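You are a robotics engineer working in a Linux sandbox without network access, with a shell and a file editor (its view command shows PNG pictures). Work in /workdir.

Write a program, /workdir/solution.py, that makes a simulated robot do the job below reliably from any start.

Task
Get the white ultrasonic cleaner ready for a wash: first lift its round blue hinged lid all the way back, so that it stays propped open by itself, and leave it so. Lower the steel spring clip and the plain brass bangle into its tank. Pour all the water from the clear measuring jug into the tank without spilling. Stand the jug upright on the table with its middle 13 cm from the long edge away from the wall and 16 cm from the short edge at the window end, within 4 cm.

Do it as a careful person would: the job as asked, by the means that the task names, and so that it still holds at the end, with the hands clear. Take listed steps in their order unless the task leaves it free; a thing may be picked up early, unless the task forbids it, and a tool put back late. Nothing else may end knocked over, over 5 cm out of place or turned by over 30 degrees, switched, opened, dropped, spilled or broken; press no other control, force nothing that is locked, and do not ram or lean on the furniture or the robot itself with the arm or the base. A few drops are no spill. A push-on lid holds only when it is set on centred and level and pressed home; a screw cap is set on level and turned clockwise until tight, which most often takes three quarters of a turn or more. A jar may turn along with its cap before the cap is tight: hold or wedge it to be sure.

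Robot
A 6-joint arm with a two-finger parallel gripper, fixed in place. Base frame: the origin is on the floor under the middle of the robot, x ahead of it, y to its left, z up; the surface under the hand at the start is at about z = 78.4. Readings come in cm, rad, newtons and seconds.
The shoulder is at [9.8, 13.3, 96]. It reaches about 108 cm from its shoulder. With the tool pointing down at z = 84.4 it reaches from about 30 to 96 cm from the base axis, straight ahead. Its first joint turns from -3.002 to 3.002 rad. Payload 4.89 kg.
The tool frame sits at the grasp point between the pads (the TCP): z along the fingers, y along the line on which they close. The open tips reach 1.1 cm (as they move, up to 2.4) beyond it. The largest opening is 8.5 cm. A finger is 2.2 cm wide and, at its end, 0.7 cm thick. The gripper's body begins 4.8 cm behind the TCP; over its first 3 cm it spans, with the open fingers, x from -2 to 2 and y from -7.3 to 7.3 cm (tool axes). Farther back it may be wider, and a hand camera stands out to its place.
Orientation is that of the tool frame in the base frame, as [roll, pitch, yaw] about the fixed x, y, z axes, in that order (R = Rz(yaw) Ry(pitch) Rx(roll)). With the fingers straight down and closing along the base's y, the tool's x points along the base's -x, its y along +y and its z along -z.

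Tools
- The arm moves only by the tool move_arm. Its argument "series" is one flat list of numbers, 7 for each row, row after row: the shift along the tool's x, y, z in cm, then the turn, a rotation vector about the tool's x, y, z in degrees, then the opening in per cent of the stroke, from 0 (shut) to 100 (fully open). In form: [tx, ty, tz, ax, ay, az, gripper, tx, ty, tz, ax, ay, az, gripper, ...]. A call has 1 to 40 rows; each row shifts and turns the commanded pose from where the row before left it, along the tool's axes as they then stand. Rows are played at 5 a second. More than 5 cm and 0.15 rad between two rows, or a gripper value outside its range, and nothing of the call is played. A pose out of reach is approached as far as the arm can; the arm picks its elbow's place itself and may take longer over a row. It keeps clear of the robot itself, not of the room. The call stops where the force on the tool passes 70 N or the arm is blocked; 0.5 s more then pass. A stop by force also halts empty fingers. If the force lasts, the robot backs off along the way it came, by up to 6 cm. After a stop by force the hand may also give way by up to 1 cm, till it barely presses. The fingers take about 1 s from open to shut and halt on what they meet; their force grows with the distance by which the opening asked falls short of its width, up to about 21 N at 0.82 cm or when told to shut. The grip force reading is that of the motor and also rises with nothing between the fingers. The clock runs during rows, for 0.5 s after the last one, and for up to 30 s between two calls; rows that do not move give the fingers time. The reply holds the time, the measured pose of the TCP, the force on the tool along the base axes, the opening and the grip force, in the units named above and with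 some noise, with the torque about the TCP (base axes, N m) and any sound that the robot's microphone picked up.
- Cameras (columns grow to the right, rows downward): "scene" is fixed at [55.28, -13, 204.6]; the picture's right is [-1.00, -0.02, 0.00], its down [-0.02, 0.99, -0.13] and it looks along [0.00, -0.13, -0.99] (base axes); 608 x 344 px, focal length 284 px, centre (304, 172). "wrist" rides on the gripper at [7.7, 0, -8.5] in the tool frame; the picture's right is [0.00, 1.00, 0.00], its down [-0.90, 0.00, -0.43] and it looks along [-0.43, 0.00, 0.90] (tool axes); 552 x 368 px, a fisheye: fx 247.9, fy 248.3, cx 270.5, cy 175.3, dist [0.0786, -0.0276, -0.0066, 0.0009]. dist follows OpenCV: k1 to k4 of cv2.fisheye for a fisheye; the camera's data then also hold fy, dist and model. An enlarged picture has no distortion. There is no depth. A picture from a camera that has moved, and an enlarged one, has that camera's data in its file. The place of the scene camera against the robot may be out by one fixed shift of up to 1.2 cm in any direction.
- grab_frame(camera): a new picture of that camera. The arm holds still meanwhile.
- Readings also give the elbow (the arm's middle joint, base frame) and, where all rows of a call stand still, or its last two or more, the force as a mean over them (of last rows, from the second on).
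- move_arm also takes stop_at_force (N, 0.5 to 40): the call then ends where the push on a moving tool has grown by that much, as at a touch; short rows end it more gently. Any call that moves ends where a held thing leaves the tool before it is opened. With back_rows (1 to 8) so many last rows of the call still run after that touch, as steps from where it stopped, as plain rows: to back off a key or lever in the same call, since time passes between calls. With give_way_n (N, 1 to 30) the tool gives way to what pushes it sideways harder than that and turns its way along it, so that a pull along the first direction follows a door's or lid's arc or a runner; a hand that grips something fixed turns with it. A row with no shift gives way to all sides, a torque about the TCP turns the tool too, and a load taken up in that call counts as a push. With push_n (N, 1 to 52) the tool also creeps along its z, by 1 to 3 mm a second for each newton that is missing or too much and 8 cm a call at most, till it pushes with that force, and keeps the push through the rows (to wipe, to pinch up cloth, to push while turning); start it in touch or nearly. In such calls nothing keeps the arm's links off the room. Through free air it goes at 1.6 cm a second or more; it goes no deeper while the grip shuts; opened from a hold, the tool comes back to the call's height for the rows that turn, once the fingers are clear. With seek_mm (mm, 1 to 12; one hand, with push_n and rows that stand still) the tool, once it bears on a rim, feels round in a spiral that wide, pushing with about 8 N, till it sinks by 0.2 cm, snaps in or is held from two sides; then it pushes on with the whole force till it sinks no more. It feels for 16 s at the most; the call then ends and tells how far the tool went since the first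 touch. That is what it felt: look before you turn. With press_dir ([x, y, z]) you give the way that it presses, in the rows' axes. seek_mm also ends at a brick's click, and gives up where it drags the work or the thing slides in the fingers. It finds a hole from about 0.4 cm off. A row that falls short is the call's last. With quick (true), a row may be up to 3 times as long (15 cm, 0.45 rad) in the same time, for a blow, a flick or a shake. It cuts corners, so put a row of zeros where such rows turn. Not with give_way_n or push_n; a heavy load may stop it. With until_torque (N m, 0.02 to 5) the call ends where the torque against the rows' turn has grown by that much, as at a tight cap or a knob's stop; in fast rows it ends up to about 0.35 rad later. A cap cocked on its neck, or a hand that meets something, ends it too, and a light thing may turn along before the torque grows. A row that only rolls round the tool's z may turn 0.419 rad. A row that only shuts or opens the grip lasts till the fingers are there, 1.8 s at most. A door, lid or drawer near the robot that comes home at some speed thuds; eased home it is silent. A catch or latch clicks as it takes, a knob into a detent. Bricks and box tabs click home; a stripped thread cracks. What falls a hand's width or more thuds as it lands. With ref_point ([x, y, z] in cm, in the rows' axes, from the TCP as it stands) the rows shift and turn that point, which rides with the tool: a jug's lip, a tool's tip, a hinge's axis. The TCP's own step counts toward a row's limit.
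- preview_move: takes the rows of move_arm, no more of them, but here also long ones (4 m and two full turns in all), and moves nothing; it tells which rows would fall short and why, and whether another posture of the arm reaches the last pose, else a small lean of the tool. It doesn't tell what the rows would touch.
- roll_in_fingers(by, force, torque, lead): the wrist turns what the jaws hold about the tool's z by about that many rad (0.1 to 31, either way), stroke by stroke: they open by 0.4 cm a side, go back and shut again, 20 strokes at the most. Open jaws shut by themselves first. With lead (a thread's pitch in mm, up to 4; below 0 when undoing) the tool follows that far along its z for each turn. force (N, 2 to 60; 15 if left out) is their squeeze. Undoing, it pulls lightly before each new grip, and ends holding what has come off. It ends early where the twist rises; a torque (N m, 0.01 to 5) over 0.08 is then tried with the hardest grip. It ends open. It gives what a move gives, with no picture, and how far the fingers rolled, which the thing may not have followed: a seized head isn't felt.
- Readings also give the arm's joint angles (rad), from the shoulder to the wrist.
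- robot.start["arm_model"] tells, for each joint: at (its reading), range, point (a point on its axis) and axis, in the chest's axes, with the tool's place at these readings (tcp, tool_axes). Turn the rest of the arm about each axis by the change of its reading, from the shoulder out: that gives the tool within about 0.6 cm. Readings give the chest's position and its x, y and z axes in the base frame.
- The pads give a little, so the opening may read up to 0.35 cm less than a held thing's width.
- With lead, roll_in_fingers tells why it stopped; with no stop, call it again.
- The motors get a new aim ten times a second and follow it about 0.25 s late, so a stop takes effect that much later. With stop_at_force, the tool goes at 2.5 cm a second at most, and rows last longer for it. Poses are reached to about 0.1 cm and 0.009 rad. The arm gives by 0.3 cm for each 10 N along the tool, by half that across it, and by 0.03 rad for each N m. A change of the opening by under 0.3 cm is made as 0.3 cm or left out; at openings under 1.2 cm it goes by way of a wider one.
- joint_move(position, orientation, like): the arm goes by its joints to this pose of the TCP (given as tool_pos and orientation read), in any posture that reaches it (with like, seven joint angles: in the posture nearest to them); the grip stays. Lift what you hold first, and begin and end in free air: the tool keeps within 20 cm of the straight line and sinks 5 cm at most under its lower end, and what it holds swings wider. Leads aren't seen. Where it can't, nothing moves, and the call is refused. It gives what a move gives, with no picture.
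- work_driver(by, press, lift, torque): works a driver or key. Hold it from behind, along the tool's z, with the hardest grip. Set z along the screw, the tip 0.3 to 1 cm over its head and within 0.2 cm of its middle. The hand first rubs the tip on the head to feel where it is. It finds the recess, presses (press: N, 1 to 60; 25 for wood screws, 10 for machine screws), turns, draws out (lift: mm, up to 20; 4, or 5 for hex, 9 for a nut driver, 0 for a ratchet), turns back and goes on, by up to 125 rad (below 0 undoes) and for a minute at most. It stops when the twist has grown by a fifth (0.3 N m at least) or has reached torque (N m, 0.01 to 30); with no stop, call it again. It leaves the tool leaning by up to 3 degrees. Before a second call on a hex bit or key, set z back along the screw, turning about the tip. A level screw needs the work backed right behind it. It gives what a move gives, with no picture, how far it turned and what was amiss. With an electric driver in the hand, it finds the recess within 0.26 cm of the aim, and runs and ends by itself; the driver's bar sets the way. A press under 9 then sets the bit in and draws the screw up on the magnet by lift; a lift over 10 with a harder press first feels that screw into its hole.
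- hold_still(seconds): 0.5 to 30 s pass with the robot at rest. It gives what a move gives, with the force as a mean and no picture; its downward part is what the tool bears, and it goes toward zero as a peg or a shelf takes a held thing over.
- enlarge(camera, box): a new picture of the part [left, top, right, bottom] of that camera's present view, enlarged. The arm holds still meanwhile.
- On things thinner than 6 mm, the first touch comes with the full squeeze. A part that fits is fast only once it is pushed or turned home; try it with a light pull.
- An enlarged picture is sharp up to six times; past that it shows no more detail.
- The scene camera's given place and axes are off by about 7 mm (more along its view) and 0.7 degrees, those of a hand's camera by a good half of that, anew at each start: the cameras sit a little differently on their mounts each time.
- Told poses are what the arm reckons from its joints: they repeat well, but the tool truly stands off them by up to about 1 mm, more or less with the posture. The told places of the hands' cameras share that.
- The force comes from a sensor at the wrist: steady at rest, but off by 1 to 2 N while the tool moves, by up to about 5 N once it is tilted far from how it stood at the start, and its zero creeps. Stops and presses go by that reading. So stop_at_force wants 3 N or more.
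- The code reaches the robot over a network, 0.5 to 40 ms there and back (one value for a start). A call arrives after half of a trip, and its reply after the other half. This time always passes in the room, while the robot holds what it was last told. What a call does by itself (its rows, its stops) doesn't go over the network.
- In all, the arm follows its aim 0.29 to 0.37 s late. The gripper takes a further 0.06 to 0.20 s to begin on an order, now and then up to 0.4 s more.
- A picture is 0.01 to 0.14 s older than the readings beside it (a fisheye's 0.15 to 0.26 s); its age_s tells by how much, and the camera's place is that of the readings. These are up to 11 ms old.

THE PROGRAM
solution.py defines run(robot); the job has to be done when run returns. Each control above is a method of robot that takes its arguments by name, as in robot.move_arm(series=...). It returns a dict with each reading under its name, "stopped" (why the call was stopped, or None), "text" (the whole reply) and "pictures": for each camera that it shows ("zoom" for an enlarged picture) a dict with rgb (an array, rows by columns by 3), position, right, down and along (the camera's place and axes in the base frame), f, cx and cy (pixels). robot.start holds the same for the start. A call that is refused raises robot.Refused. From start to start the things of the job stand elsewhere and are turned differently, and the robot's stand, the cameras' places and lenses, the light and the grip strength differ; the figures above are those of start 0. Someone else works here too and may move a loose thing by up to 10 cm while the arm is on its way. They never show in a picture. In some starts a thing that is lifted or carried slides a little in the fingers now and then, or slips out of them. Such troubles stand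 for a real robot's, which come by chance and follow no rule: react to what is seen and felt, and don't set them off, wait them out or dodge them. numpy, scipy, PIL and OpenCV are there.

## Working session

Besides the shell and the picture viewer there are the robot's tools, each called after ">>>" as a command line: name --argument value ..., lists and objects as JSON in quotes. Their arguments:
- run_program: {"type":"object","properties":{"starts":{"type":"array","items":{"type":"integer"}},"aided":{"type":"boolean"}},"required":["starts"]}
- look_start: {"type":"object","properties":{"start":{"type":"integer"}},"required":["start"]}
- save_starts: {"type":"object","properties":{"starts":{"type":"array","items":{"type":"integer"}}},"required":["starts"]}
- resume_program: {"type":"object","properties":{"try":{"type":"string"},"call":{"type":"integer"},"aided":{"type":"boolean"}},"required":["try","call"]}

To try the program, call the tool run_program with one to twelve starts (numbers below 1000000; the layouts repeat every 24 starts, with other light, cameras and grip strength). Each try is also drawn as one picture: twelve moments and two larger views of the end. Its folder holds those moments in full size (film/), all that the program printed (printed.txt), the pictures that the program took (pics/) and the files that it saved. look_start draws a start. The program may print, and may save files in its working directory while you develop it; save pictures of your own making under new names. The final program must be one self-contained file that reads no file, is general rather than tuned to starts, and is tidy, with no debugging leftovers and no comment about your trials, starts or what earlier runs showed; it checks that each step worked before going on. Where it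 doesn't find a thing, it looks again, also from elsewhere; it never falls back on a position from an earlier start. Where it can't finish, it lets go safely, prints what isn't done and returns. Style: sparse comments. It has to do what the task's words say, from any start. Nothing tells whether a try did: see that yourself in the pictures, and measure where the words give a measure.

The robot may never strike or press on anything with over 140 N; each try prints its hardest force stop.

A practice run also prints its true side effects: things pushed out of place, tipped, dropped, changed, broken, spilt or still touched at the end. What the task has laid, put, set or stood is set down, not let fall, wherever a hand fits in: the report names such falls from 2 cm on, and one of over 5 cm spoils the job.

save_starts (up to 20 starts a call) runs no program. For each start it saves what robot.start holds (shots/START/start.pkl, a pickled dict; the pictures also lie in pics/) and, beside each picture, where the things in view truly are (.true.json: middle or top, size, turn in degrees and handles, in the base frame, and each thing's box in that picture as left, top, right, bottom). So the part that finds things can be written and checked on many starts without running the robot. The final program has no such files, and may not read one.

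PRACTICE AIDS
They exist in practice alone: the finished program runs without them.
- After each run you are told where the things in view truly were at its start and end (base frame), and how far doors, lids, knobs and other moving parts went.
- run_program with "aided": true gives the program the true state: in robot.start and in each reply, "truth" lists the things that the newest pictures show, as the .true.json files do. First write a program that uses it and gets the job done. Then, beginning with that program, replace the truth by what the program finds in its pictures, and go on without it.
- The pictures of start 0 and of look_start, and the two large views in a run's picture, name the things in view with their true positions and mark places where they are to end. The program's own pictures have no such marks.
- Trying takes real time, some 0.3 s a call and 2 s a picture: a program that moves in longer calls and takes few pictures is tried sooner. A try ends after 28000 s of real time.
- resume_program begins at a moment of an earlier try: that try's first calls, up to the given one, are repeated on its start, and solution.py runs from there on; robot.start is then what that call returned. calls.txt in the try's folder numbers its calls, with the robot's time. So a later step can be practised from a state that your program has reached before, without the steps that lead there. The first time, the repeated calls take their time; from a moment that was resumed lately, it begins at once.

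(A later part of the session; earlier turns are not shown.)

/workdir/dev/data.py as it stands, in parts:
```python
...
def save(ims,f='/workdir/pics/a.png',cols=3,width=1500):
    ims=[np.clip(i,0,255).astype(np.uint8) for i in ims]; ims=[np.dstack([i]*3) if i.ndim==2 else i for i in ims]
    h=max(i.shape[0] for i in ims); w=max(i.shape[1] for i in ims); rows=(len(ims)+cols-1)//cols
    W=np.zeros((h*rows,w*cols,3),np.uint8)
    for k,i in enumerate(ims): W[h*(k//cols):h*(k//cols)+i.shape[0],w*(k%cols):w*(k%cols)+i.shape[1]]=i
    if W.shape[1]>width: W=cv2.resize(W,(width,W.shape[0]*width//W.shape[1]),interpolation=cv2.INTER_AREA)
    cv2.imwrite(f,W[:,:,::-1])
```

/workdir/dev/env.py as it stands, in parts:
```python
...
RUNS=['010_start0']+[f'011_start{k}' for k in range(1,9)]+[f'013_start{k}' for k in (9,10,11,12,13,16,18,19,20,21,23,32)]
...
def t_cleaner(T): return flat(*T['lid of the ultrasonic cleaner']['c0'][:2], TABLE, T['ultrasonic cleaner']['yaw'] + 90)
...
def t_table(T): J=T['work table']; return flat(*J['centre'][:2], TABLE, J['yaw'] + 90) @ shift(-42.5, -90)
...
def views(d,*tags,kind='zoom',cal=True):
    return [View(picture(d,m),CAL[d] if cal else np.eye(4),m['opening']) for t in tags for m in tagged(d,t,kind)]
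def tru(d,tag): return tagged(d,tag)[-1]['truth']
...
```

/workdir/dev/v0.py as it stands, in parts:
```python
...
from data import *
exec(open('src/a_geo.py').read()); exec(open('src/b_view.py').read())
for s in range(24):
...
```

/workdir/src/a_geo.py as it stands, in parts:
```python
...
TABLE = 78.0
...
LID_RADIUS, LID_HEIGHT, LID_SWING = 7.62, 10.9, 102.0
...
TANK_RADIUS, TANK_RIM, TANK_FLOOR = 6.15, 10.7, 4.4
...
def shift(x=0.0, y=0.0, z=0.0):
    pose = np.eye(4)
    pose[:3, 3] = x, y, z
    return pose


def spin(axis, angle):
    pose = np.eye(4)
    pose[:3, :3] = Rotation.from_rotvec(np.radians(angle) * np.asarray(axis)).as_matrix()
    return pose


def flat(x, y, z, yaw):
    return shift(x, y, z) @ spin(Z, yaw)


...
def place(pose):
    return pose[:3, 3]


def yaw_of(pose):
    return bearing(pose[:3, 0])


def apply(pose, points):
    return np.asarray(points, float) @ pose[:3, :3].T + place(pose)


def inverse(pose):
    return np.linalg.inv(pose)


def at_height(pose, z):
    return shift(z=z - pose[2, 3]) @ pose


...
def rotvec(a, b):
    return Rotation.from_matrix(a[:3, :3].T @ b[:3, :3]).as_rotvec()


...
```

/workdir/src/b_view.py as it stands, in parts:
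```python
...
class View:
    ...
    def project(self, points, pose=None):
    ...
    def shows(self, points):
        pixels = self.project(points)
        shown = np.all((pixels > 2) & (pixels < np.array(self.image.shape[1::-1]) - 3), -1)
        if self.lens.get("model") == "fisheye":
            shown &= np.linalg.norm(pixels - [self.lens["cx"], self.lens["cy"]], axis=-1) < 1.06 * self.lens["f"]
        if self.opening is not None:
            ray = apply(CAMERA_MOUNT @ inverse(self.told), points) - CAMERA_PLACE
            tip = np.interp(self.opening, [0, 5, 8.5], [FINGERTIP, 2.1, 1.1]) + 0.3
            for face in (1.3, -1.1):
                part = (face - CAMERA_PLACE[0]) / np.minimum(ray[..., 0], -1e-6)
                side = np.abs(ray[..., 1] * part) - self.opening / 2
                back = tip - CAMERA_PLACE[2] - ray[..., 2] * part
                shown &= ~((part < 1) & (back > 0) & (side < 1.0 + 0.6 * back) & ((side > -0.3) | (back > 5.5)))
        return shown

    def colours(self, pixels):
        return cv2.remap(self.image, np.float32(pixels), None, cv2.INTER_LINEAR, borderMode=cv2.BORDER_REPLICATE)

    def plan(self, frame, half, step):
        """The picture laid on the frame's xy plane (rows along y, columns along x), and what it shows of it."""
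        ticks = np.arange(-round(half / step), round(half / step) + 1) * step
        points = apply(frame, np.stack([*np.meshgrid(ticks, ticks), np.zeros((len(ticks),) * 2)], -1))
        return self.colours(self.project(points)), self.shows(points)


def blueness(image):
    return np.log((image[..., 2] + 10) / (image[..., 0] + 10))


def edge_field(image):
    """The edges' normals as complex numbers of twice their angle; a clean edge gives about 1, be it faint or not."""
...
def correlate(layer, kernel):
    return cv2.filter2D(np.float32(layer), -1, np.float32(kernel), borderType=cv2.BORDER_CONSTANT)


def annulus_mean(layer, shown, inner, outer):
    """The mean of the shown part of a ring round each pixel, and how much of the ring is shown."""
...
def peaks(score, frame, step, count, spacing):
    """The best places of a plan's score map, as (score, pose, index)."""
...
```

View /workdir/pics/a.png

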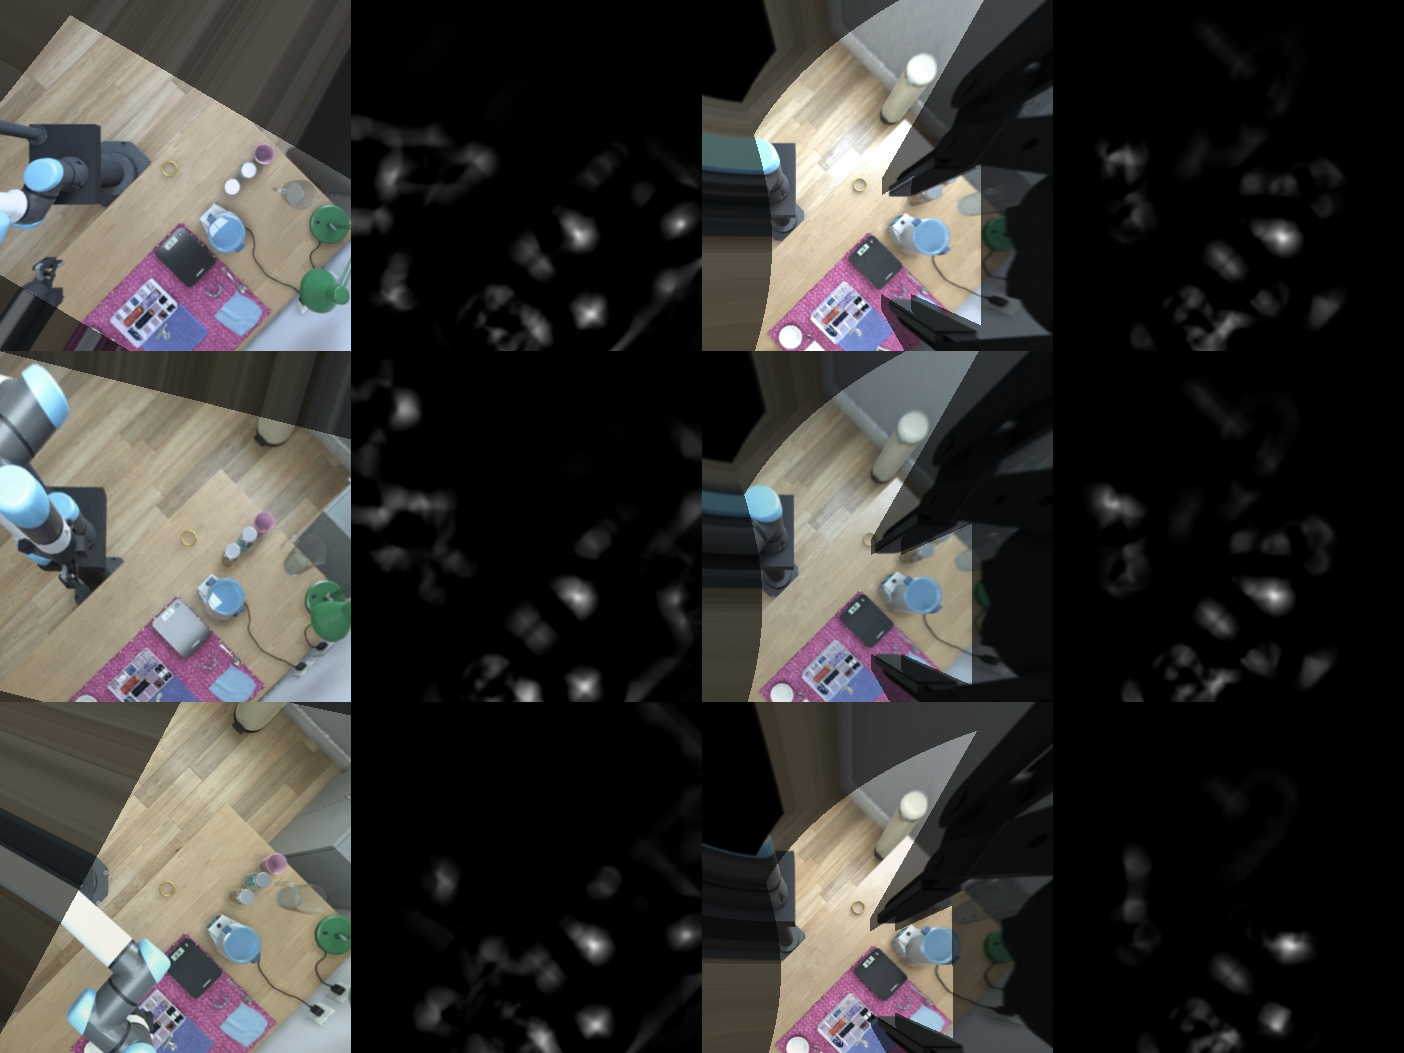

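```bash
cd /workdir && cat dev/t6.py; cat > dev/v2.py <<'EOF'
exec(open('/workdir/dev/env.py').read())
ims=[]
for t in ('lid0','clip_hi','bangle_hi','jug_pre','jug_held','pour0'):
    v=views('011_start3',t,kind='wrist',cal=False)[0]
    g=np.stack(np.meshgrid(np.linspace(-90,90,260),np.linspace(-90,90,260)),-1).reshape(-1,2)
    P=apply(v.pose,np.c_[g,np.full(len(g),30)]); P=P[np.random.rand(len(P))<.6]
    im=v.image.copy(); 
    for (u,w),ok in zip(v.project(P),v.shows(P)):
        if not ok and 0<=u<552 and 0<=w<368: im[int(w),int(u)]=(255,0,0)
    ims.append(im); print(v.opening)
save(ims)
EOF
python dev/v2.py
```

```text
exec(open('/workdir/dev/ov.py').read())
np.set_printoptions(precision=3,suppress=True,linewidth=200)
def lidm(d):
    r,zl,t0,tw,zt,h1,hw,zh=d
    return cat(arc([0,0,zl],r,22,160,36),arc([0,0,zl],r,200,338,36),poly([[-7.9,tw,zt],[-t0+.3,tw,zt]],8),poly([[-7.9,-tw,zt],[-t0+.3,-tw,zt]],8),poly([[-t0,-tw+.3,zt],[-t0,tw-.3,zt]],10),
       poly([[7.7,hw,zh],[h1-.3,hw,zh]],5),poly([[7.7,-hw,zh],[h1-.3,-hw,zh]],5))
ims=[]; cals={}
for s in (0,7,8):
    vs=[load(f'runs/008_start{s}/lid{k}.pkl') for k in range(7)]; T=truth(f'runs/008_start{s}/lid0.pkl')
    L=T['lid of the ultrasonic cleaner']; ang=T['ultrasonic cleaner']['yaw']+90
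    def model(x,i,c):
        P,Tn=lidm(x[9:]); R=rot(UP,x[8]); return fix(c,x[:6]),P@R.T+[x[6],x[7],0],Tn@R.T
    x0=np.array([0,0,0,0,0,0,*L['centre'][:2],ang,7.55,88.9,10,1.6,89.05,8.9,2.1,89.3])
    x,e=fit(vs,model,x0,[.4]*3+[.007]*3+[.5,.5,2]+[.3,.3,.3,.2,.3,.3,.3,.3],ws=(20,14,10,6,4,3,3))
    print(s,x[:3],np.degrees(x[3:6]),x[6:9]-x0[6:9],x[9:],e); cals[s]=x[:6]
    for i in (0,3): cc,P,_=model(x,i,vs[i]); ims.append(draw(cc,[P],1.1))
pickle.dump(cals,open('dev/cals.pkl','wb'))
save(ims,'pics/a.png',3)
8.51
4.74
2.92
4.74
0.67
0.59
```

View /workdir/pics/a.png

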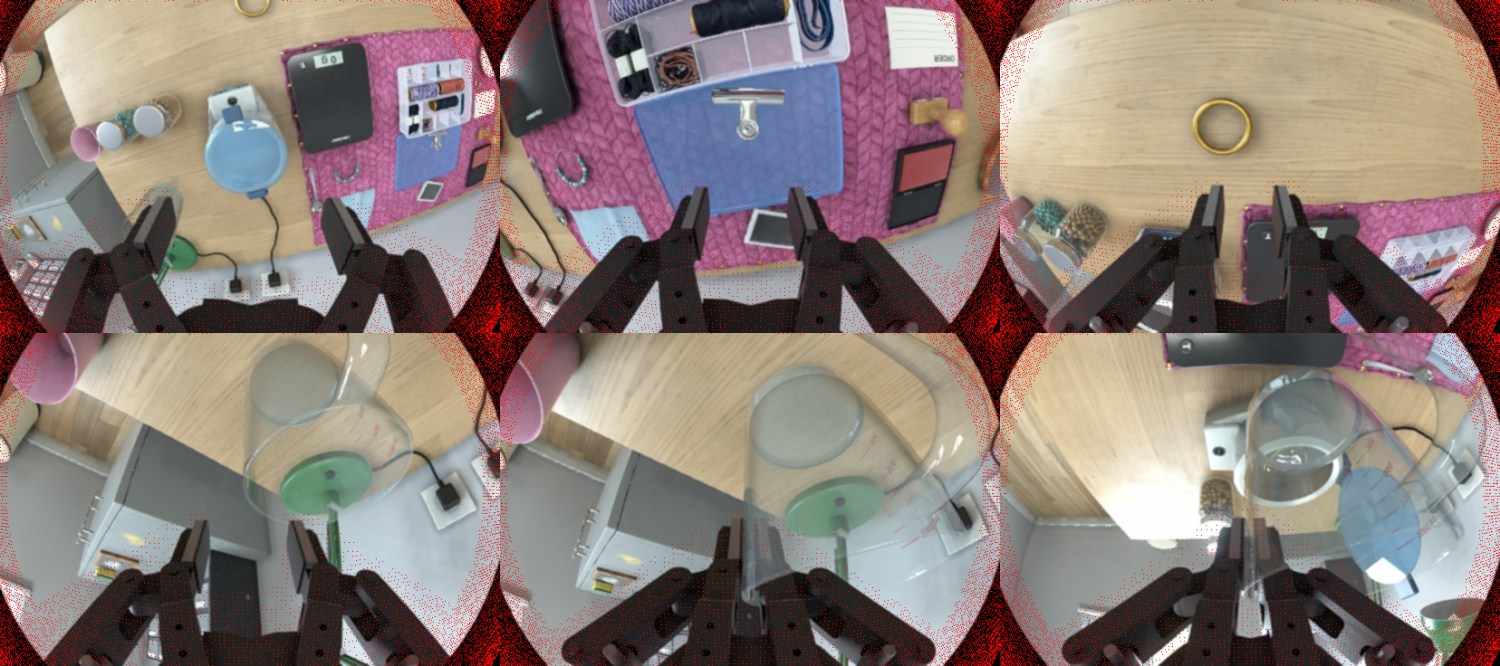

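```bash
cd /workdir && python - <<'EOF'
s=open('src/b_view.py').read()
s=s.replace("(side < 1.0 + 0.6 * back) & ((side > -0.3) | (back > 5.5))","(side < max(1.1, 0) + 1.5 * np.maximum(back - 3, 0)) & ((side > -0.3) | (back > 7.6))".replace("max(1.1, 0)","1.3"))
s=s.replace("< 1.06 * self.lens","< 1.1 * self.lens")
open('src/b_view.py','w').write(s)
EOF
cat > dev/v2.py <<'EOF'
exec(open('/workdir/dev/env.py').read())
ims=[]
for t in ('lid0','clip_hi','bangle_hi','jug_pre','jug_held','pour0'):
    v=views('011_start3',t,kind='wrist',cal=False)[0]
    g=np.stack(np.meshgrid(np.linspace(-1.25,1.25,500),np.linspace(-.8,.85,330)),-1).reshape(-1,2); a=np.linalg.norm(g,axis=1)[:,None]
    P=apply(v.pose,30*np.c_[g/a*np.sin(a),np.cos(a)])
    im=v.image.copy(); 
    for (u,w),ok in zip(v.project(P),v.shows(P)):
        if not ok and 0<=u<552 and 0<=w<368: im[int(w),int(u),0]+=90
    ims.append(im)
save(ims)
EOF
python dev/v2.py
```

```text
(no output)
```

View /workdir/pics/a.png

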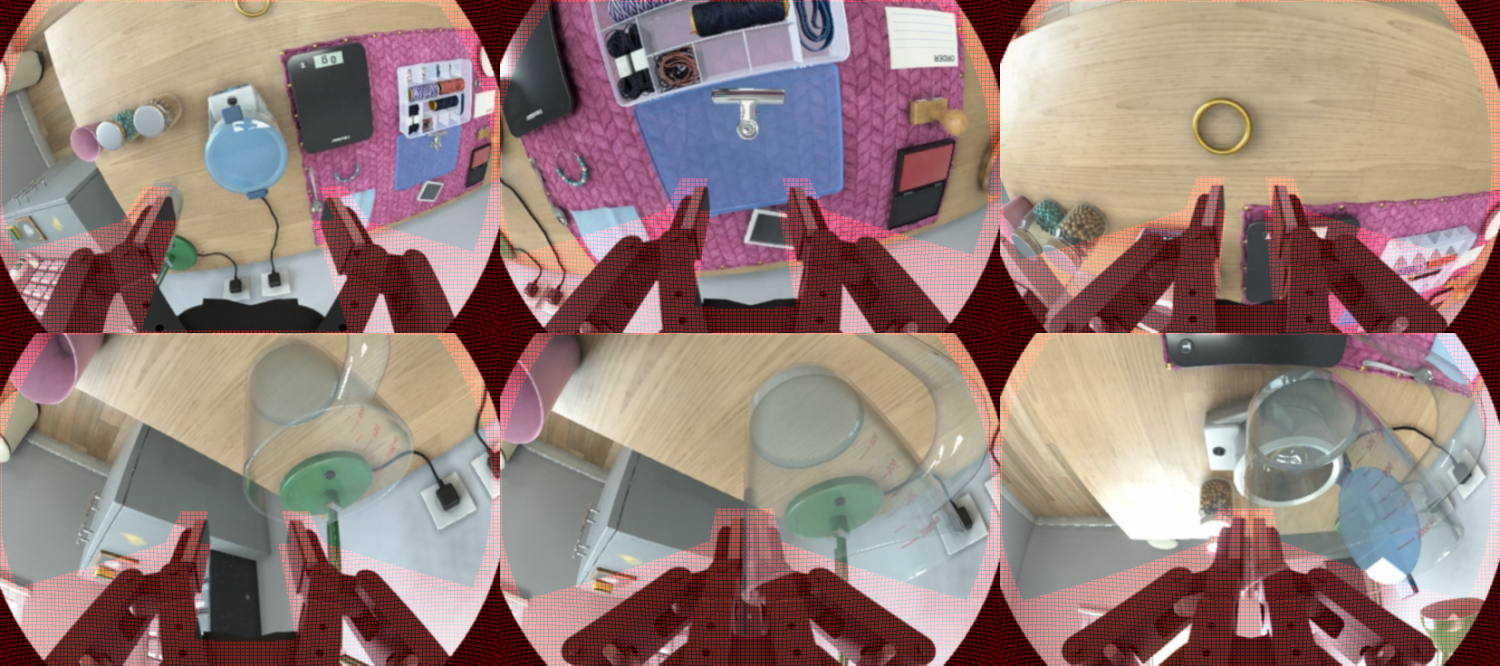

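```bash
cd /workdir && python - <<'EOF'
s=open('src/b_view.py').read()
s=s.replace("""                shown &= ~((part < 1) & (back > 0) & (side < 1.3 + 1.5 * np.maximum(back - 3, 0)) & ((side > -0.3) | (back > 7.6)))""",
"""                finger = (side > -0.3) & (side < np.interp(back, [2.8, 7], [1.2, 7.5 - self.opening / 2]))
                shown &= ~((part < 1) & (back > 0) & (finger | (back > 6.8)))""")
s+='''

# ---------------------------------------------------------------- outlines

# An outline is an array of short strokes, each given by its two ends: (strokes, 2, 3).

def line(corners, count):
    """Strokes along the sides between the corners, so many to each."""
    corners = np.asarray(corners, float)
    parts = (np.arange(count)[:, None, None] + np.array([[0.45], [0.55]])) / count
    return np.concatenate([a + parts * (b - a) for a, b in zip(corners, corners[1:])])


def arc(radius, z, first=0, last=360, count=60, x=0.0):
    angles = np.radians(first + (last - first) * (np.arange(count)[:, None] + [0.45, 0.55]) / count)
    return np.stack([x + radius * np.cos(angles), radius * np.sin(angles), np.full_like(angles, z)], -1)


def mirrored(*parts):
    half = np.concatenate(parts)
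    return np.concatenate([half, half * [1, -1, 1]])


def scan(views, outline, frame, half, step, yaws=(0,)):
    """How well a level outline fits at each place of the frame's plan: the best score and its yaw."""
    heights = np.round(outline[:, 0, 2])
    size = int(np.linalg.norm(outline[..., :2], axis=-1).max() / step) + 2
    total, weight = 0.0, 0.0
    for height in np.unique(heights):
        strokes = outline[heights == height]
        field, seen = 0.0, 0.0
        for view in views:
            image, shown = view.plan(frame @ shift(z=strokes[..., 2].mean()), half, step)
            field, seen = field + edge_field(image) * shown, seen + shown
        field = field / np.maximum(seen, 1)
        scores = []
        for yaw in yaws:
            ends = (strokes[..., 0] + 1j * strokes[..., 1]) * np.exp(1j * np.radians(yaw)) / step
            normal = -np.exp(2j * np.angle(ends[:, 1] - ends[:, 0]))
            kernel = np.zeros((2 * size + 1,) * 2, complex)
            middle = np.round(ends.mean(1))
            np.add.at(kernel, (size + middle.imag.astype(int), size + middle.real.astype(int)), normal)
            scores.append(correlate(field.real, kernel.real) + correlate(field.imag, kernel.imag))
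        total = total + np.array(scores)
    return total.max(0) / len(outline), np.asarray(yaws)[total.argmax(0)]


def snap(view, strokes, width, camera=None):
    """The edge next to each stroke within so many pixels: its pixel, its normal and how clear it is (0 to 1)."""
    ends = view.project(strokes, camera)
    along = ends[:, 1] - ends[:, 0]
    along /= np.linalg.norm(along, axis=1, keepdims=True) + 1e-9
    normal = along[:, ::-1] * [-1, 1]
    steps = np.arange(-width - 1.5, width + 1.6, 0.5)
    pixels = ends.mean(1)[:, None] + steps[:, None] * normal[:, None]
    strips = np.array([view.colours(pixels + k * along[:, None]) for k in (-3, -1.5, 0, 1.5, 3)])
    profile = strips.mean(0)
    across = np.linalg.norm(profile[:, 6:] - profile[:, :-6], axis=2)
    lengthwise = np.linalg.norm(strips[2:] - strips[:-2], axis=3).mean(0)[:, 3:-3]
    strength = np.maximum(across - 0.7 * lengthwise, 0)
    best = np.argmax(np.sqrt(strength) * np.exp(-0.5 * (steps[3:-3] / width) ** 2), 1)
    rows = np.arange(len(best))
    clear = strength[rows, best] / (strength[rows, best] + lengthwise[rows, best] + 6)
    return pixels[rows, best + 3], normal, clear


def fit(views, model, spread, widths):
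    """Finds the numbers, each within about its spread of 0, that lay an outline on the views' edges.

    model(numbers, view) gives the outline in the base frame and the camera's pose. The second result
    tells how much of the shown outline lies on edges.
    """
    spread = np.asarray(spread, float)
    numbers = np.zeros(len(spread))

    def gaps(numbers, edges):
        placed = (model(numbers, view) for view in views)
        return [((view.project(strokes.mean(1), camera) - pixel) * normal).sum(1)
                for view, (strokes, camera), (pixel, normal, _) in zip(views, placed, edges)]

    for width in widths:
        placed = [model(numbers, view) for view in views]
        edges = [snap(view, strokes, width, camera) for view, (strokes, camera) in zip(views, placed)]
        shown = np.concatenate([view.shows(strokes[:, 0]) for view, (strokes, _) in zip(views, placed)])
        weight = np.concatenate([clear for *_, clear in edges]) * shown

        def misses(numbers):
            gap = np.concatenate(gaps(numbers, edges)) / (width / 3)
            return np.concatenate([np.sign(gap) * np.sqrt(weight * np.log1p(gap ** 2)), 0.7 * numbers / spread])

        numbers = least_squares(misses, numbers, x_scale=spread, max_nfev=10).x
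    near = np.abs(np.concatenate(gaps(numbers, edges))) < 2.0
    return numbers, float((weight * near).sum() / max(shown.sum(), len(shown) / 2))


def nudge(numbers):
    """A small move from three shifts and three turns."""
    return shift(*numbers[:3]) @ spin(numbers[3:6], 1)


def settle(views, outline, pose, spread, widths=(10, 6, 4, 3)):
    """The pose near the given one at which the outline fits best, and the fit's quality.

    The spread is for the shifts and turns along the pose's axes; 0 holds one fast. An outline
    that depends on where it is seen from is a function of that place.
    """
    spread = np.asarray(spread, float)
    free = np.eye(6)[spread > 0]

    def model(numbers, view):
        moved = pose @ nudge(numbers @ free)
        strokes = outline(apply(inverse(moved), place(view.pose))) if callable(outline) else outline
        return apply(moved, strokes), view.pose

    numbers, quality = fit(views, model, spread[spread > 0], widths)
    return pose @ nudge(numbers @ free), quality
'''
open('src/b_view.py','w').write(s)
EOF
cat > src/c_see.py <<'EOF'


# ---------------------------------------------------------------- the cleaner

LID = mirrored(arc(LID_RADIUS, LID_HEIGHT, 22, 160, 36),
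               line([[-7.9, 1.61, 11.07], [-9.5, 1.61, 11.07]], 8), line([[-9.83, 0, 11.07], [-9.83, 1.3, 11.07]], 5),
               line([[7.7, 1.85, 11.2], [8.6, 1.85, 11.2]], 5))
TANK = np.concatenate([arc(TANK_RADIUS, TANK_RIM), arc(7.6, TANK_RIM, 25, 335)])


def blue_discs(views, frame, half, step):
    """Where the views show something as blue, round and high as the lid."""
    total = 0.0
    for view in views:
        image, shown = view.plan(frame @ shift(z=LID_HEIGHT), half, step)
        blue = np.clip(blueness(image), -0.1, 0.45)
        inside, seen_inside = annulus_mean(blue, shown, 0, (LID_RADIUS - 0.4) / step)
        outside, seen_outside = annulus_mean(blue, shown, (LID_RADIUS + 0.4) / step, (LID_RADIUS + 2) / step)
        contrast = (inside - outside) * np.minimum(1, 2 * np.minimum(seen_inside, seen_outside))
        total = total + cv2.dilate(contrast, np.ones((5, 5)))
    return [pose for score, pose, _ in peaks(total, frame, step, 3, 8) if score > 0.2]


def spot_lid(view, near):
    """The shut cleaner's pose from one close view, or None."""
    frame = flat(*place(near)[:2], TABLE, 0)
    discs = blue_discs([view], frame, 16, 0.2)
    if not discs:
        return None
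    score, yaw = scan([view], LID, discs[0], 13, 0.1, range(0, 360, 3))
    score[annulus_mean(np.ones_like(score), np.ones_like(score), 0, 112)[1] < 0.99] = 0
    _, pose, index = peaks(score, discs[0], 0.1, 1, 1)[0]
    pose, quality = settle([view], LID, pose @ spin(Z, yaw[index]), [0.5, 0.5, 0.5, 0, 0, 3], (8, 4, 3))
    return at_height(pose, TABLE), quality


def calibrate(views, cleaner):
    """From several views of the shut lid: the cleaner's pose, how the camera truly sits, and the fit's quality."""
    def model(numbers, view):
        return apply(cleaner @ flat(*numbers[6:8], 0, numbers[8]), LID), view.told @ nudge(numbers)

    numbers, quality = fit(views, model, [0.4] * 6 + [1, 1, 3], (30, 20, 14, 10, 6, 4, 3, 3))
    return cleaner @ flat(*numbers[6:8], 0, numbers[8]), nudge(numbers), quality
EOF
cat > dev/v3.py <<'EOF'
exec(open('/workdir/dev/env.py').read())
cal={}
for d in RUNS:
    vs=views(d,*['lid%d'%k for k in range(6)],cal=False); C=t_cleaner(tru(d,'lid0'))
    t=time.time(); p,q=spot_lid(vs[0],C@shift(*np.random.randn(2)*2)); e=inverse(C)@p; t1=time.time()-t
    c,corr,q2=calibrate(vs,p); e2=inverse(C)@c; cal[d]=corr
    print(d,place(e)[:2],'%.1f q%.2f |'%(yaw_of(e),q),place(e2)[:2],'%.1f q%.2f'%(yaw_of(e2),q2),place(corr),np.degrees(rotvec(np.eye(4),corr)),'%.1fs %.1fs'%(t1,time.time()-t))
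pickle.dump(cal,open('dev/cal.pkl','wb'))
EOF
python dev/v3.py
```

```text
010_start0 [-0.34  0.27] -0.4 q0.75 | [ 0.1  -0.15] 0.1 q0.82 [-0.53  0.44  0.76] [ 0.21  0.45 -0.17] 1.2s 1.6s
011_start1 [0.74 0.1 ] -0.0 q0.82 | [ 0.13 -0.08] -0.1 q0.84 [-0.25  0.03 -0.92] [ 0.2  -0.23 -0.02] 1.2s 1.5s
011_start2 [ 0.07 -0.03] -0.3 q0.81 | [ 0.07 -0.01] -0.2 q0.83 [ 0.11 -0.18  0.59] [ 0.18 -0.15 -0.13] 1.2s 1.6s
011_start3 [0.32 0.11] -0.4 q0.81 | [ 0.04 -0.07] 0.1 q0.83 [-0.21  0.05 -0.54] [ 0.05 -0.05 -0.69] 1.1s 1.5s
011_start4 [-0.01  0.14] 0.5 q0.81 | [ 0.06 -0.02] 0.1 q0.84 [ 0.13  0.34 -0.71] [-0.18 -0.35  0.21] 1.2s 1.5s
011_start5 [-0.31 -0.18] -0.0 q0.79 | [0.07 0.07] -0.1 q0.83 [0.09 0.12 0.64] [0.19 0.4  0.37] 1.2s 1.6s
011_start6 [ 0.53 -0.35] -0.1 q0.77 | [ 0.19 -0.14] 0.4 q0.81 [-0.06  0.2  -1.02] [ 0.21  0.18 -0.32] 1.2s 1.5s
011_start7 [-0.23 -0.34] -0.1 q0.76 | [0.13 0.05] 0.2 q0.82 [ 0.08  0.49 -0.33] [0.1  0.56 0.08] 1.1s 1.5s
011_start8 [ 0.22 -0.43] -0.2 q0.80 | [ 0.1  -0.05] -0.1 q0.83 [ 0.21 -0.14  0.12] [0.34 0.09 0.06] 1.3s 1.6s
013_start9 [0.57 0.46] -0.1 q0.78 | [0.1  0.05] -0.0 q0.83 [-0.44  0.16 -0.19] [ 0.57 -0.15  0.02] 1.2s 1.6s
013_start10 [-0.23 -0.06] -0.5 q0.79 | [0.04 0.  ] 0.1 q0.83 [-0.06  0.18  0.66] [ 0.33  0.31 -0.38] 1.3s 1.6s
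013_start11 [0.28 0.46] -0.6 q0.82 | [0.06 0.03] -0.0 q0.83 [-0.49  0.42 -0.85] [ 0.12  0.01 -0.59] 1.2s 1.6s
013_start12 [-0.14 -0.58] -0.1 q0.78 | [0.07 0.12] 0.2 q0.82 [ 0.46  0.09 -0.39] [-0.07  0.38 -0.17] 1.2s 1.6s
013_start13 [0.26 0.05] 0.3 q0.79 | [0.11 0.14] 0.1 q0.83 [-0.    0.03 -0.5 ] [-0.03  0.07  0.26] 1.2s 1.6s
013_start16 [1.03 0.22] -0.1 q0.78 | [0.04 0.07] 0.1 q0.82 [-0.26 -0.39 -0.81] [ 0.35 -0.24 -0.42] 1.2s 1.6s
013_start18 [ 0.2 -0.5] -0.2 q0.80 | [ 0.05 -0.07] 0.0 q0.82 [ 0.26 -0.02 -0.42] [ 0.23  0.08 -0.11] 1.2s 1.6s
013_start19 [0.4  0.17] -0.1 q0.79 | [0.13 0.01] 0.1 q0.83 [-0.13  0.23 -0.73] [ 0.15 -0.16 -0.3 ] 1.2s 1.6s
013_start20 [-0.39 -0.08] 0.1 q0.81 | [ 0.08 -0.19] -0.0 q0.83 [ 0.28  0.51 -0.2 ] [-0.18 -0.29 -0.1 ] 1.2s 1.5s
013_start21 [-0.34 -0.17] -0.0 q0.81 | [ 0.11 -0.13] -0.1 q0.83 [ 0.26  0.15 -0.01] [-0.36  0.01 -0.19] 1.3s 1.6s
013_start23 [ 0.22 -0.65] -0.2 q0.78 | [ 0.13 -0.02] 0.1 q0.83 [ 0.37  0.07 -0.31] [ 0.39  0.25 -0.13] 1.2s 1.5s
013_start32 [ 0.53 -0.14] -0.1 q0.78 | [0.   0.04] 0.2 q0.82 [-0.24 -0.35 -0.51] [ 0.03  0.23 -0.22] 1.2s 1.6s
```

```bash
cd /workdir && cat > dev/v4.py <<'EOF'
exec(open('/workdir/dev/env.py').read())
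ims=[]
for d in RUNS[0:12:3]:
    T=t_table(tru(d,'lid0'))
    for v in views(d,'survey0','survey1')[0::2]+views(d,'survey0','survey1',kind='wrist'):
        im,sh=v.plan(T@shift(12,20),32,0.16); im=im*(.3+.7*sh[...,None]); im[75,::8]=im[::8,125]=(255,0,0); ims.append(im)
        if d==RUNS[0]: print(apply(inverse(T),place(v.pose)))
save(ims,cols=4,width=1600)
EOF
python dev/v4.py
```

```text
[28.4  17.41 44.98]
[28.31 47.33 44.99]
[28.4  17.41 44.98]
[28.31 47.33 44.99]
```

View /workdir/pics/a.png

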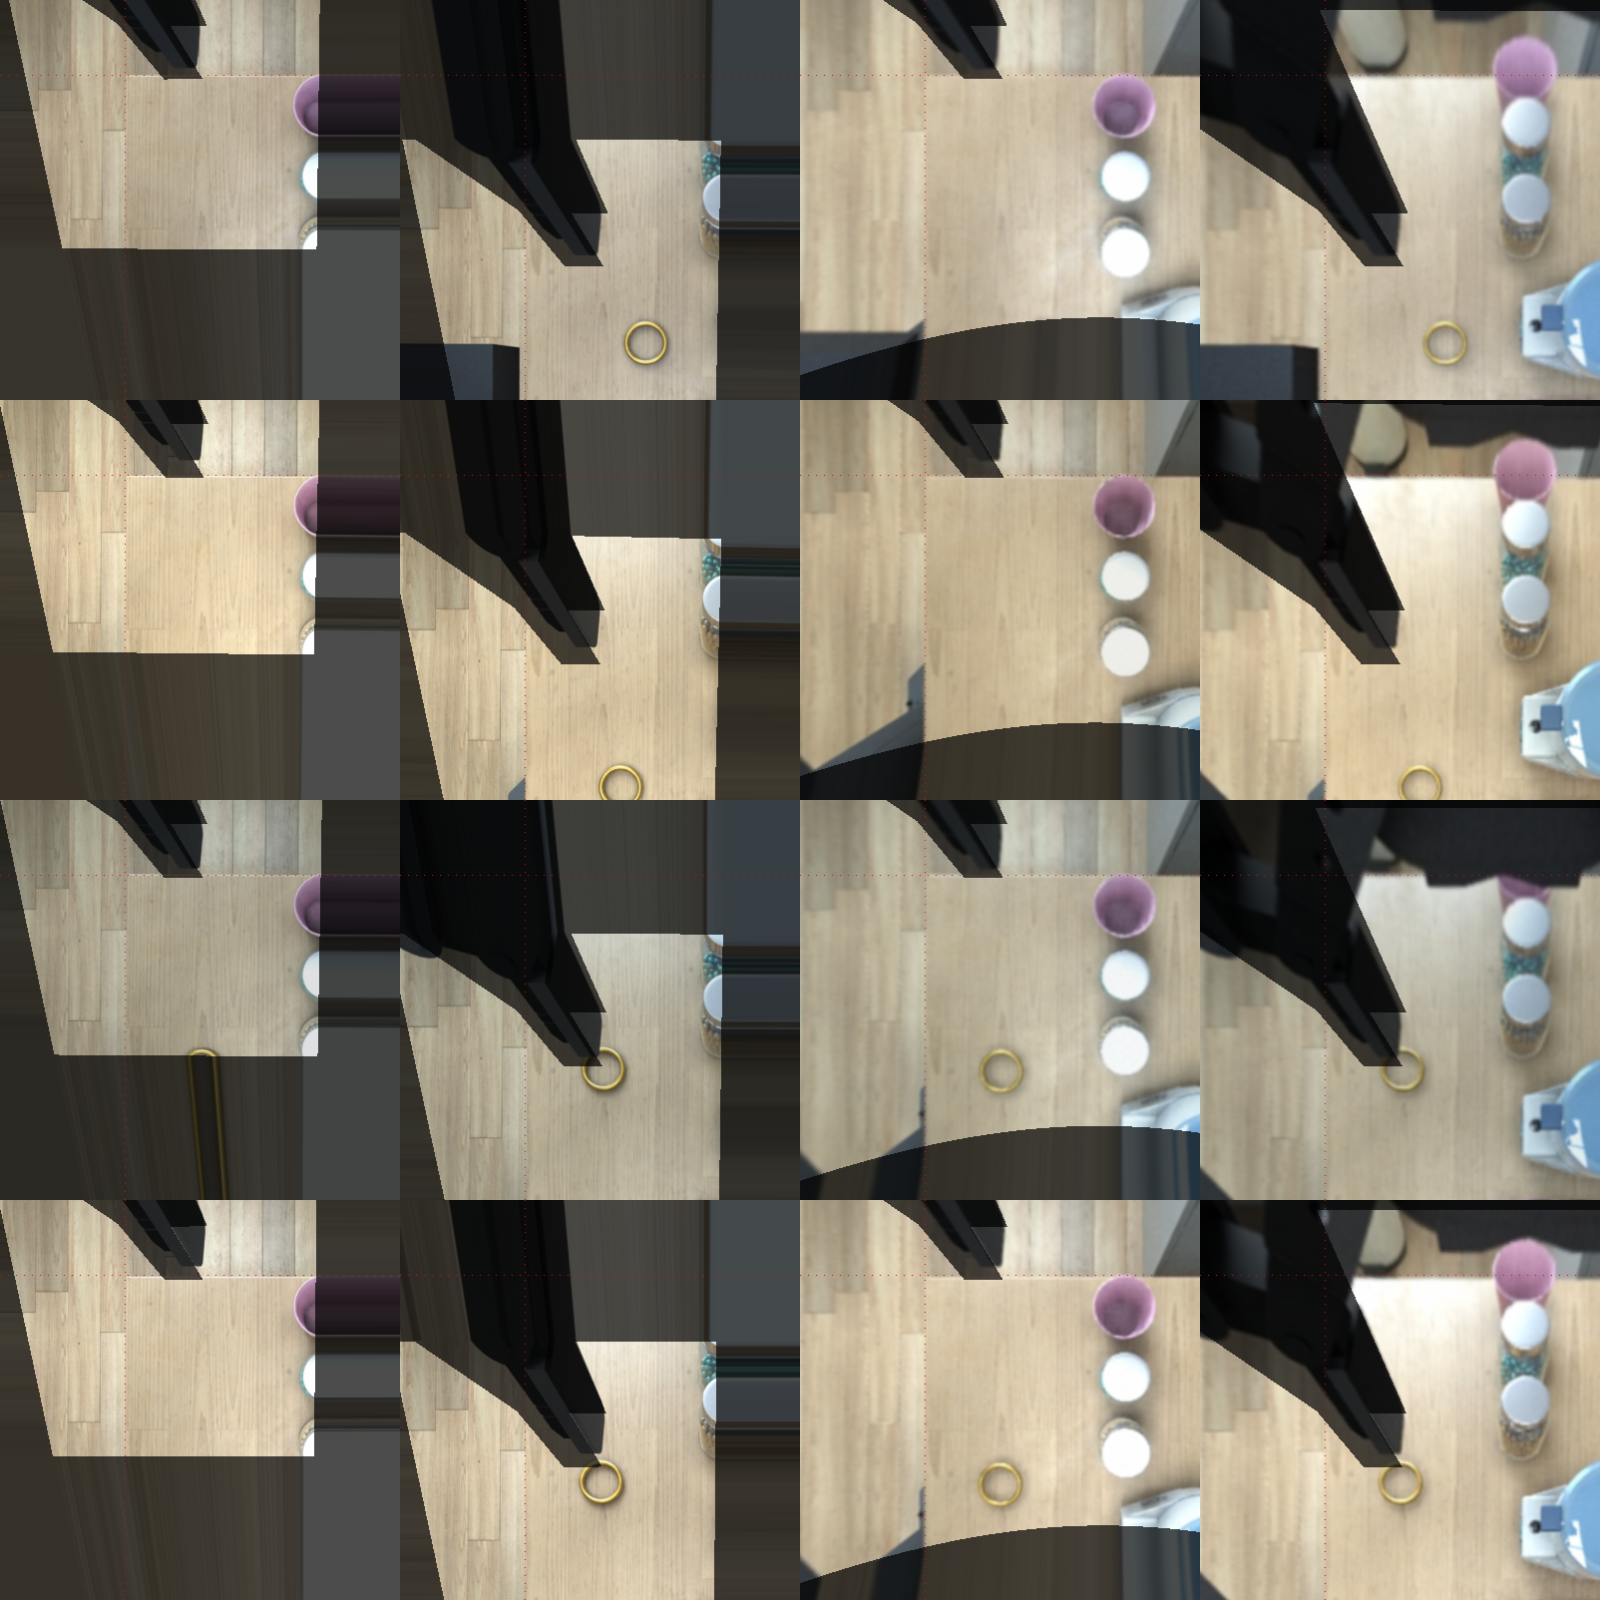

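```bash
cd /workdir && cat > dev/v4.py <<'EOF'
exec(open('/workdir/dev/env.py').read())
ims=[]
for d in ['013_start12','011_start5','013_start10','013_start18']:
    T=t_table(tru(d,'lid0'))
    for v in views(d,'bangle_hi','end0',kind='wrist')+views(d,'end1','end2'):
        im,sh=v.plan(T@shift(12,24),32,0.16); im=im*(.3+.7*sh[...,None]); im[50,::8]=im[::8,125]=(255,0,0); ims.append(im)
        print(apply(inverse(T),place(v.pose)),end=' ')
    print()
save(ims,cols=4,width=1600)
EOF
python dev/v4.py
```

```text
[-4.98 54.89 25.37] [ 7.44 23.31 43.98] [16.24 36.08 38.52] [-7.74 18.6  38.69] 
[-3.28 54.23 24.38] [ 7.85 23.18 42.99] [16.97 35.38 37.8 ] [-6.97 19.42 37.68] 
[-1.38 32.61 24.14] [ 8.47 23.32 42.95] [18.67 34.82 37.81] [-6.6  21.06 37.91] 
[-2.26 38.44 25.14] [ 8.91 24.04 44.02] [19.9  35.3  38.58] [-6.95 22.39 38.53] 
```

View /workdir/pics/a.png

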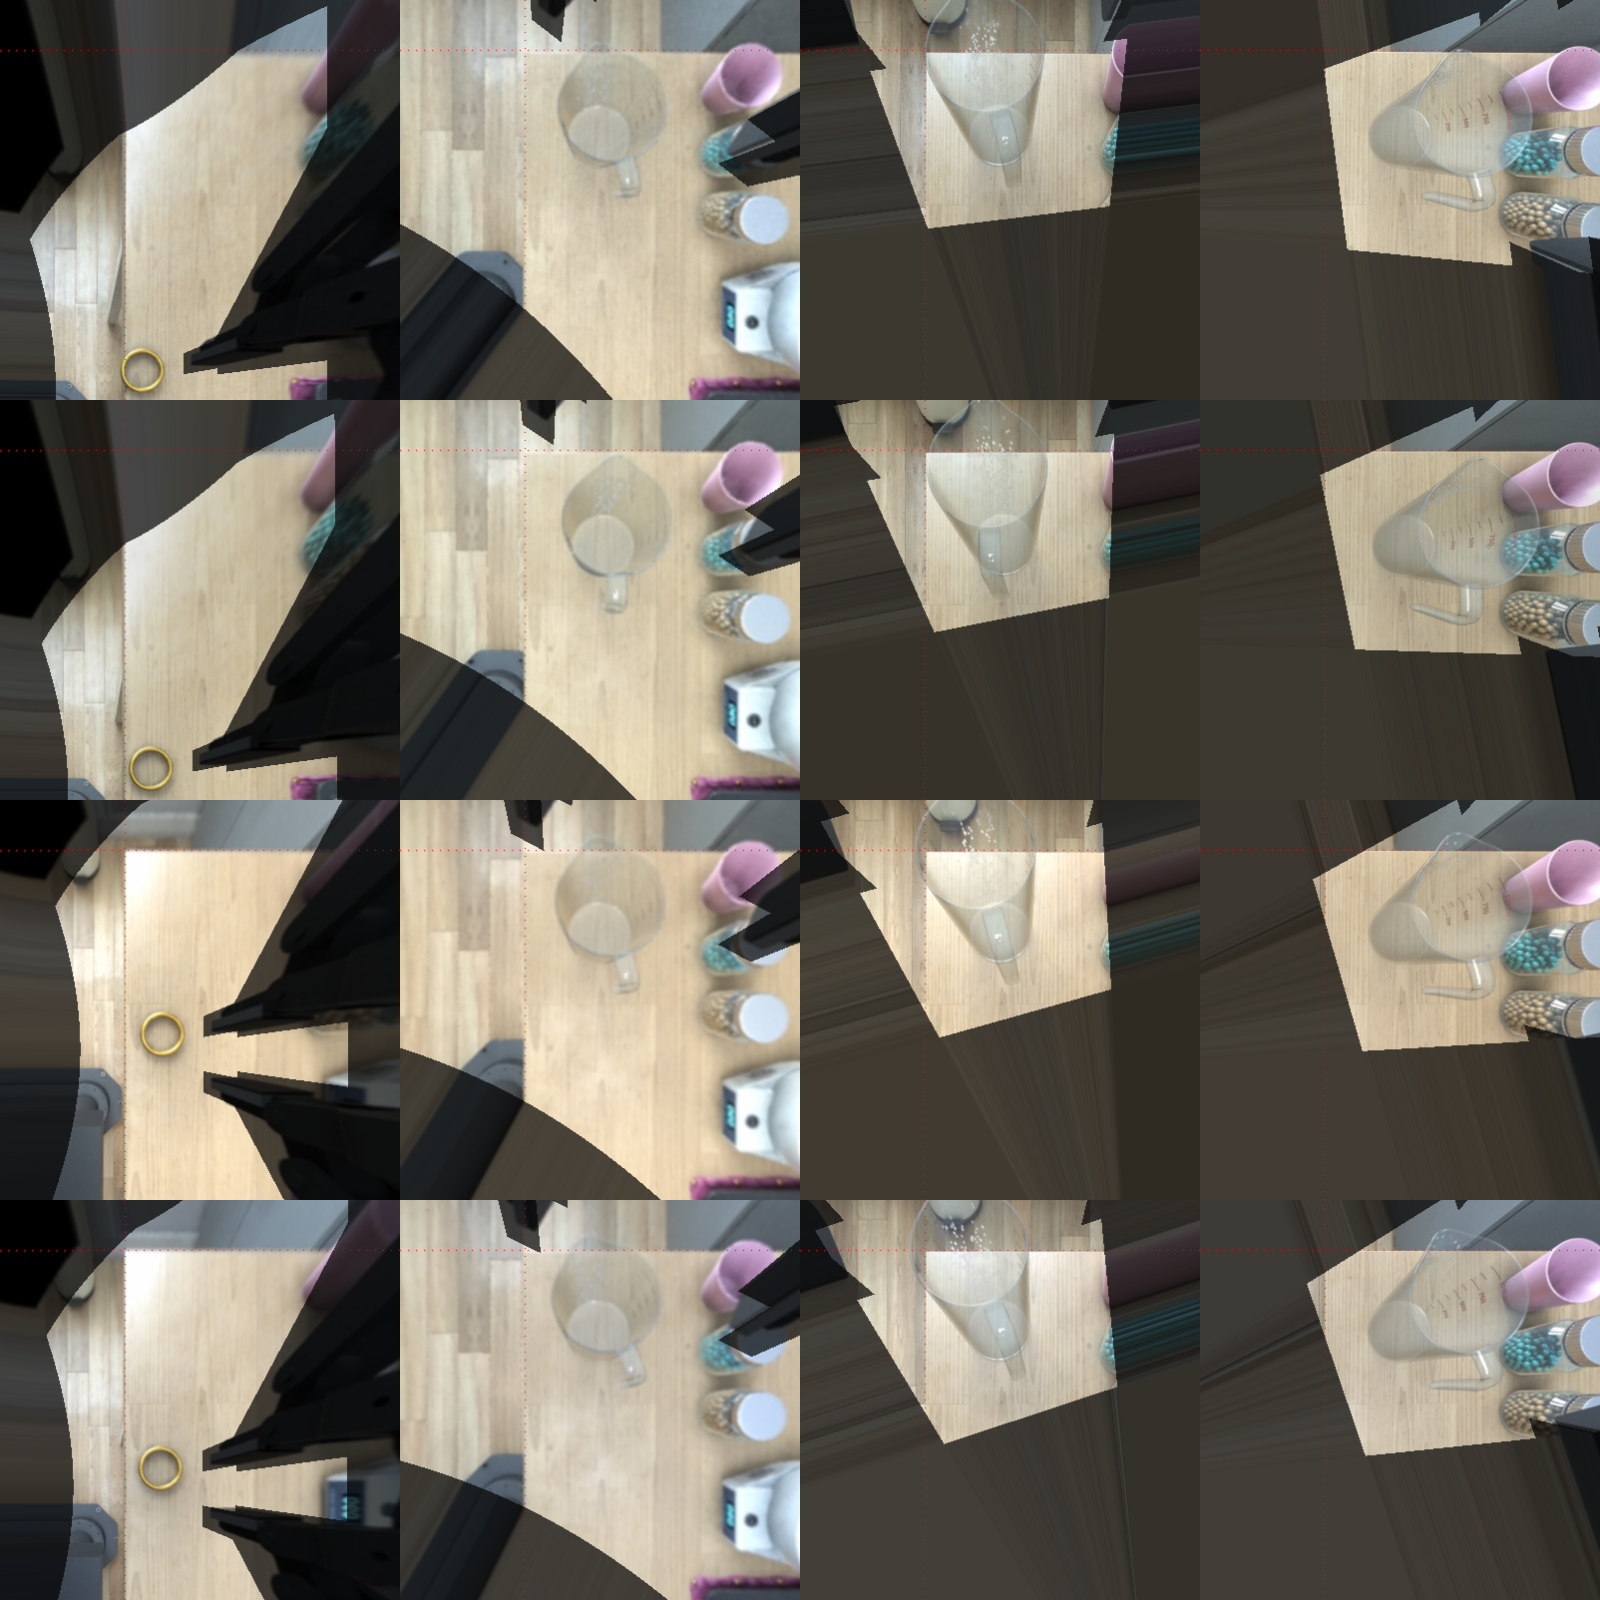

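```bash
cd /workdir && cat >> src/c_see.py <<'EOF'


# ---------------------------------------------------------------- the table

def spot_corner(views, frame, half, step=0.25):
    """The corner at which the table's top begins along both of the frame's axes, and how clear it is.

    Lines on the floor wander from view to view; the top's edges stay where they are.
    """
    slopes = []
    for view in views:
        image, shown = view.plan(frame, half, step)
        image = cv2.GaussianBlur(np.log(image + 10), (0, 0), 1.0)
        across = np.array([np.linalg.norm(cv2.Sobel(image, -1, *order), axis=2) for order in ((1, 0), (0, 1))])
        slope = np.clip(across - across[::-1], 0, 0.5)
        slopes.append(np.where(cv2.erode(np.uint8(shown), np.ones((7, 7))), np.sqrt(slope), np.nan))
    slopes = np.sort(slopes, axis=0)
    count = np.isfinite(slopes).sum(0)
    steady = np.where(count >= 2, np.take_along_axis(slopes, (count[None] - 1).clip(0) // 3, 0)[0], 0)
    steady -= np.array([cv2.blur(steady[0], (25, 1)), cv2.blur(steady[1], (1, 25))])
    size, leg = steady.shape[1], int(40 / step)
    kernel = np.r_[np.zeros(leg - 40), -0.5 * np.ones(40), np.ones(leg + 1)] / leg
    best = (0.0, None)
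    for yaw in np.arange(-12, 12.1, 0.75):
        turn = cv2.getRotationMatrix2D((size // 2, size // 2), yaw, 1)
        long, short = (cv2.warpAffine(layer, turn, (size, size)) for layer in steady)
        score = np.sqrt(correlate(long, kernel[:, None]).clip(0) * correlate(short, kernel[None]).clip(0))
        best = max(best, peaks(score, frame @ spin(Z, yaw), step, 1, 1)[0][:2], key=lambda found: found[0])
    DEBUG[:] = [steady, score]
    return best[1], best[0]
DEBUG=[]
EOF
cat > dev/v5.py <<'EOF'
exec(open('/workdir/dev/env.py').read())
ims=[]
for d in RUNS:
    T=t_table(tru(d,'lid0')); C=t_cleaner(tru(d,'lid0'))
    vs=views(d,'lid0','survey0','survey1','survey2','bangle_hi','jug0',kind='wrist'); t=time.time()
    p,q=spot_corner(vs,C@shift(-20,-20)@spin(Z,np.random.uniform(-5,5)*0),60); e=inverse(T)@p
    print(d,place(e)[:2],'%.1f q%.3f %.1fs'%(yaw_of(e),q,time.time()-t))
    if len(ims)<6: ims.append(np.dstack([DEBUG[0][0],DEBUG[0][1],0*DEBUG[1]])*600)
save(ims)
EOF
python dev/v5.py
```

```text
010_start0 [26.4 52. ] 0.0 q0.343 1.1s
011_start1 [0.17 0.07] -0.0 q0.333 1.1s
011_start2 [0.15 0.25] 0.0 q0.275 1.1s
011_start3 [20.92  0.32] -0.0 q0.293 1.0s
011_start4 [26.4  52.25] 0.0 q0.318 0.9s
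011_start5 [0.1  0.25] -0.0 q0.337 0.9s
011_start6 [26.35 52.25] -0.0 q0.350 1.0s
011_start7 [26.35 52.25] -0.0 q0.278 1.0s
011_start8 [0.15 0.  ] 0.0 q0.365 1.2s
013_start9 [26.35 52.25] -0.0 q0.367 0.9s
013_start10 [26.4  52.25] 0.0 q0.343 1.0s
013_start11 [26.35 52.25] -0.0 q0.284 0.9s
013_start12 [ 0.38 -0.05] 0.7 q0.331 0.9s
013_start13 [-0.15  0.25] -0.0 q0.342 0.9s
013_start16 [26.35 52.25] -0.0 q0.345 1.0s
013_start18 [26.4  52.25] 0.0 q0.346 1.1s
013_start19 [ 0.1 -0. ] -0.0 q0.300 1.0s
013_start20 [26.35 52.  ] -0.0 q0.335 1.0s
013_start21 [26.4 52. ] 0.0 q0.366 1.0s
013_start23 [26.35 52.25] -0.0 q0.348 1.0s
013_start32 [-0.1  0. ] 0.0 q0.332 1.0s
```

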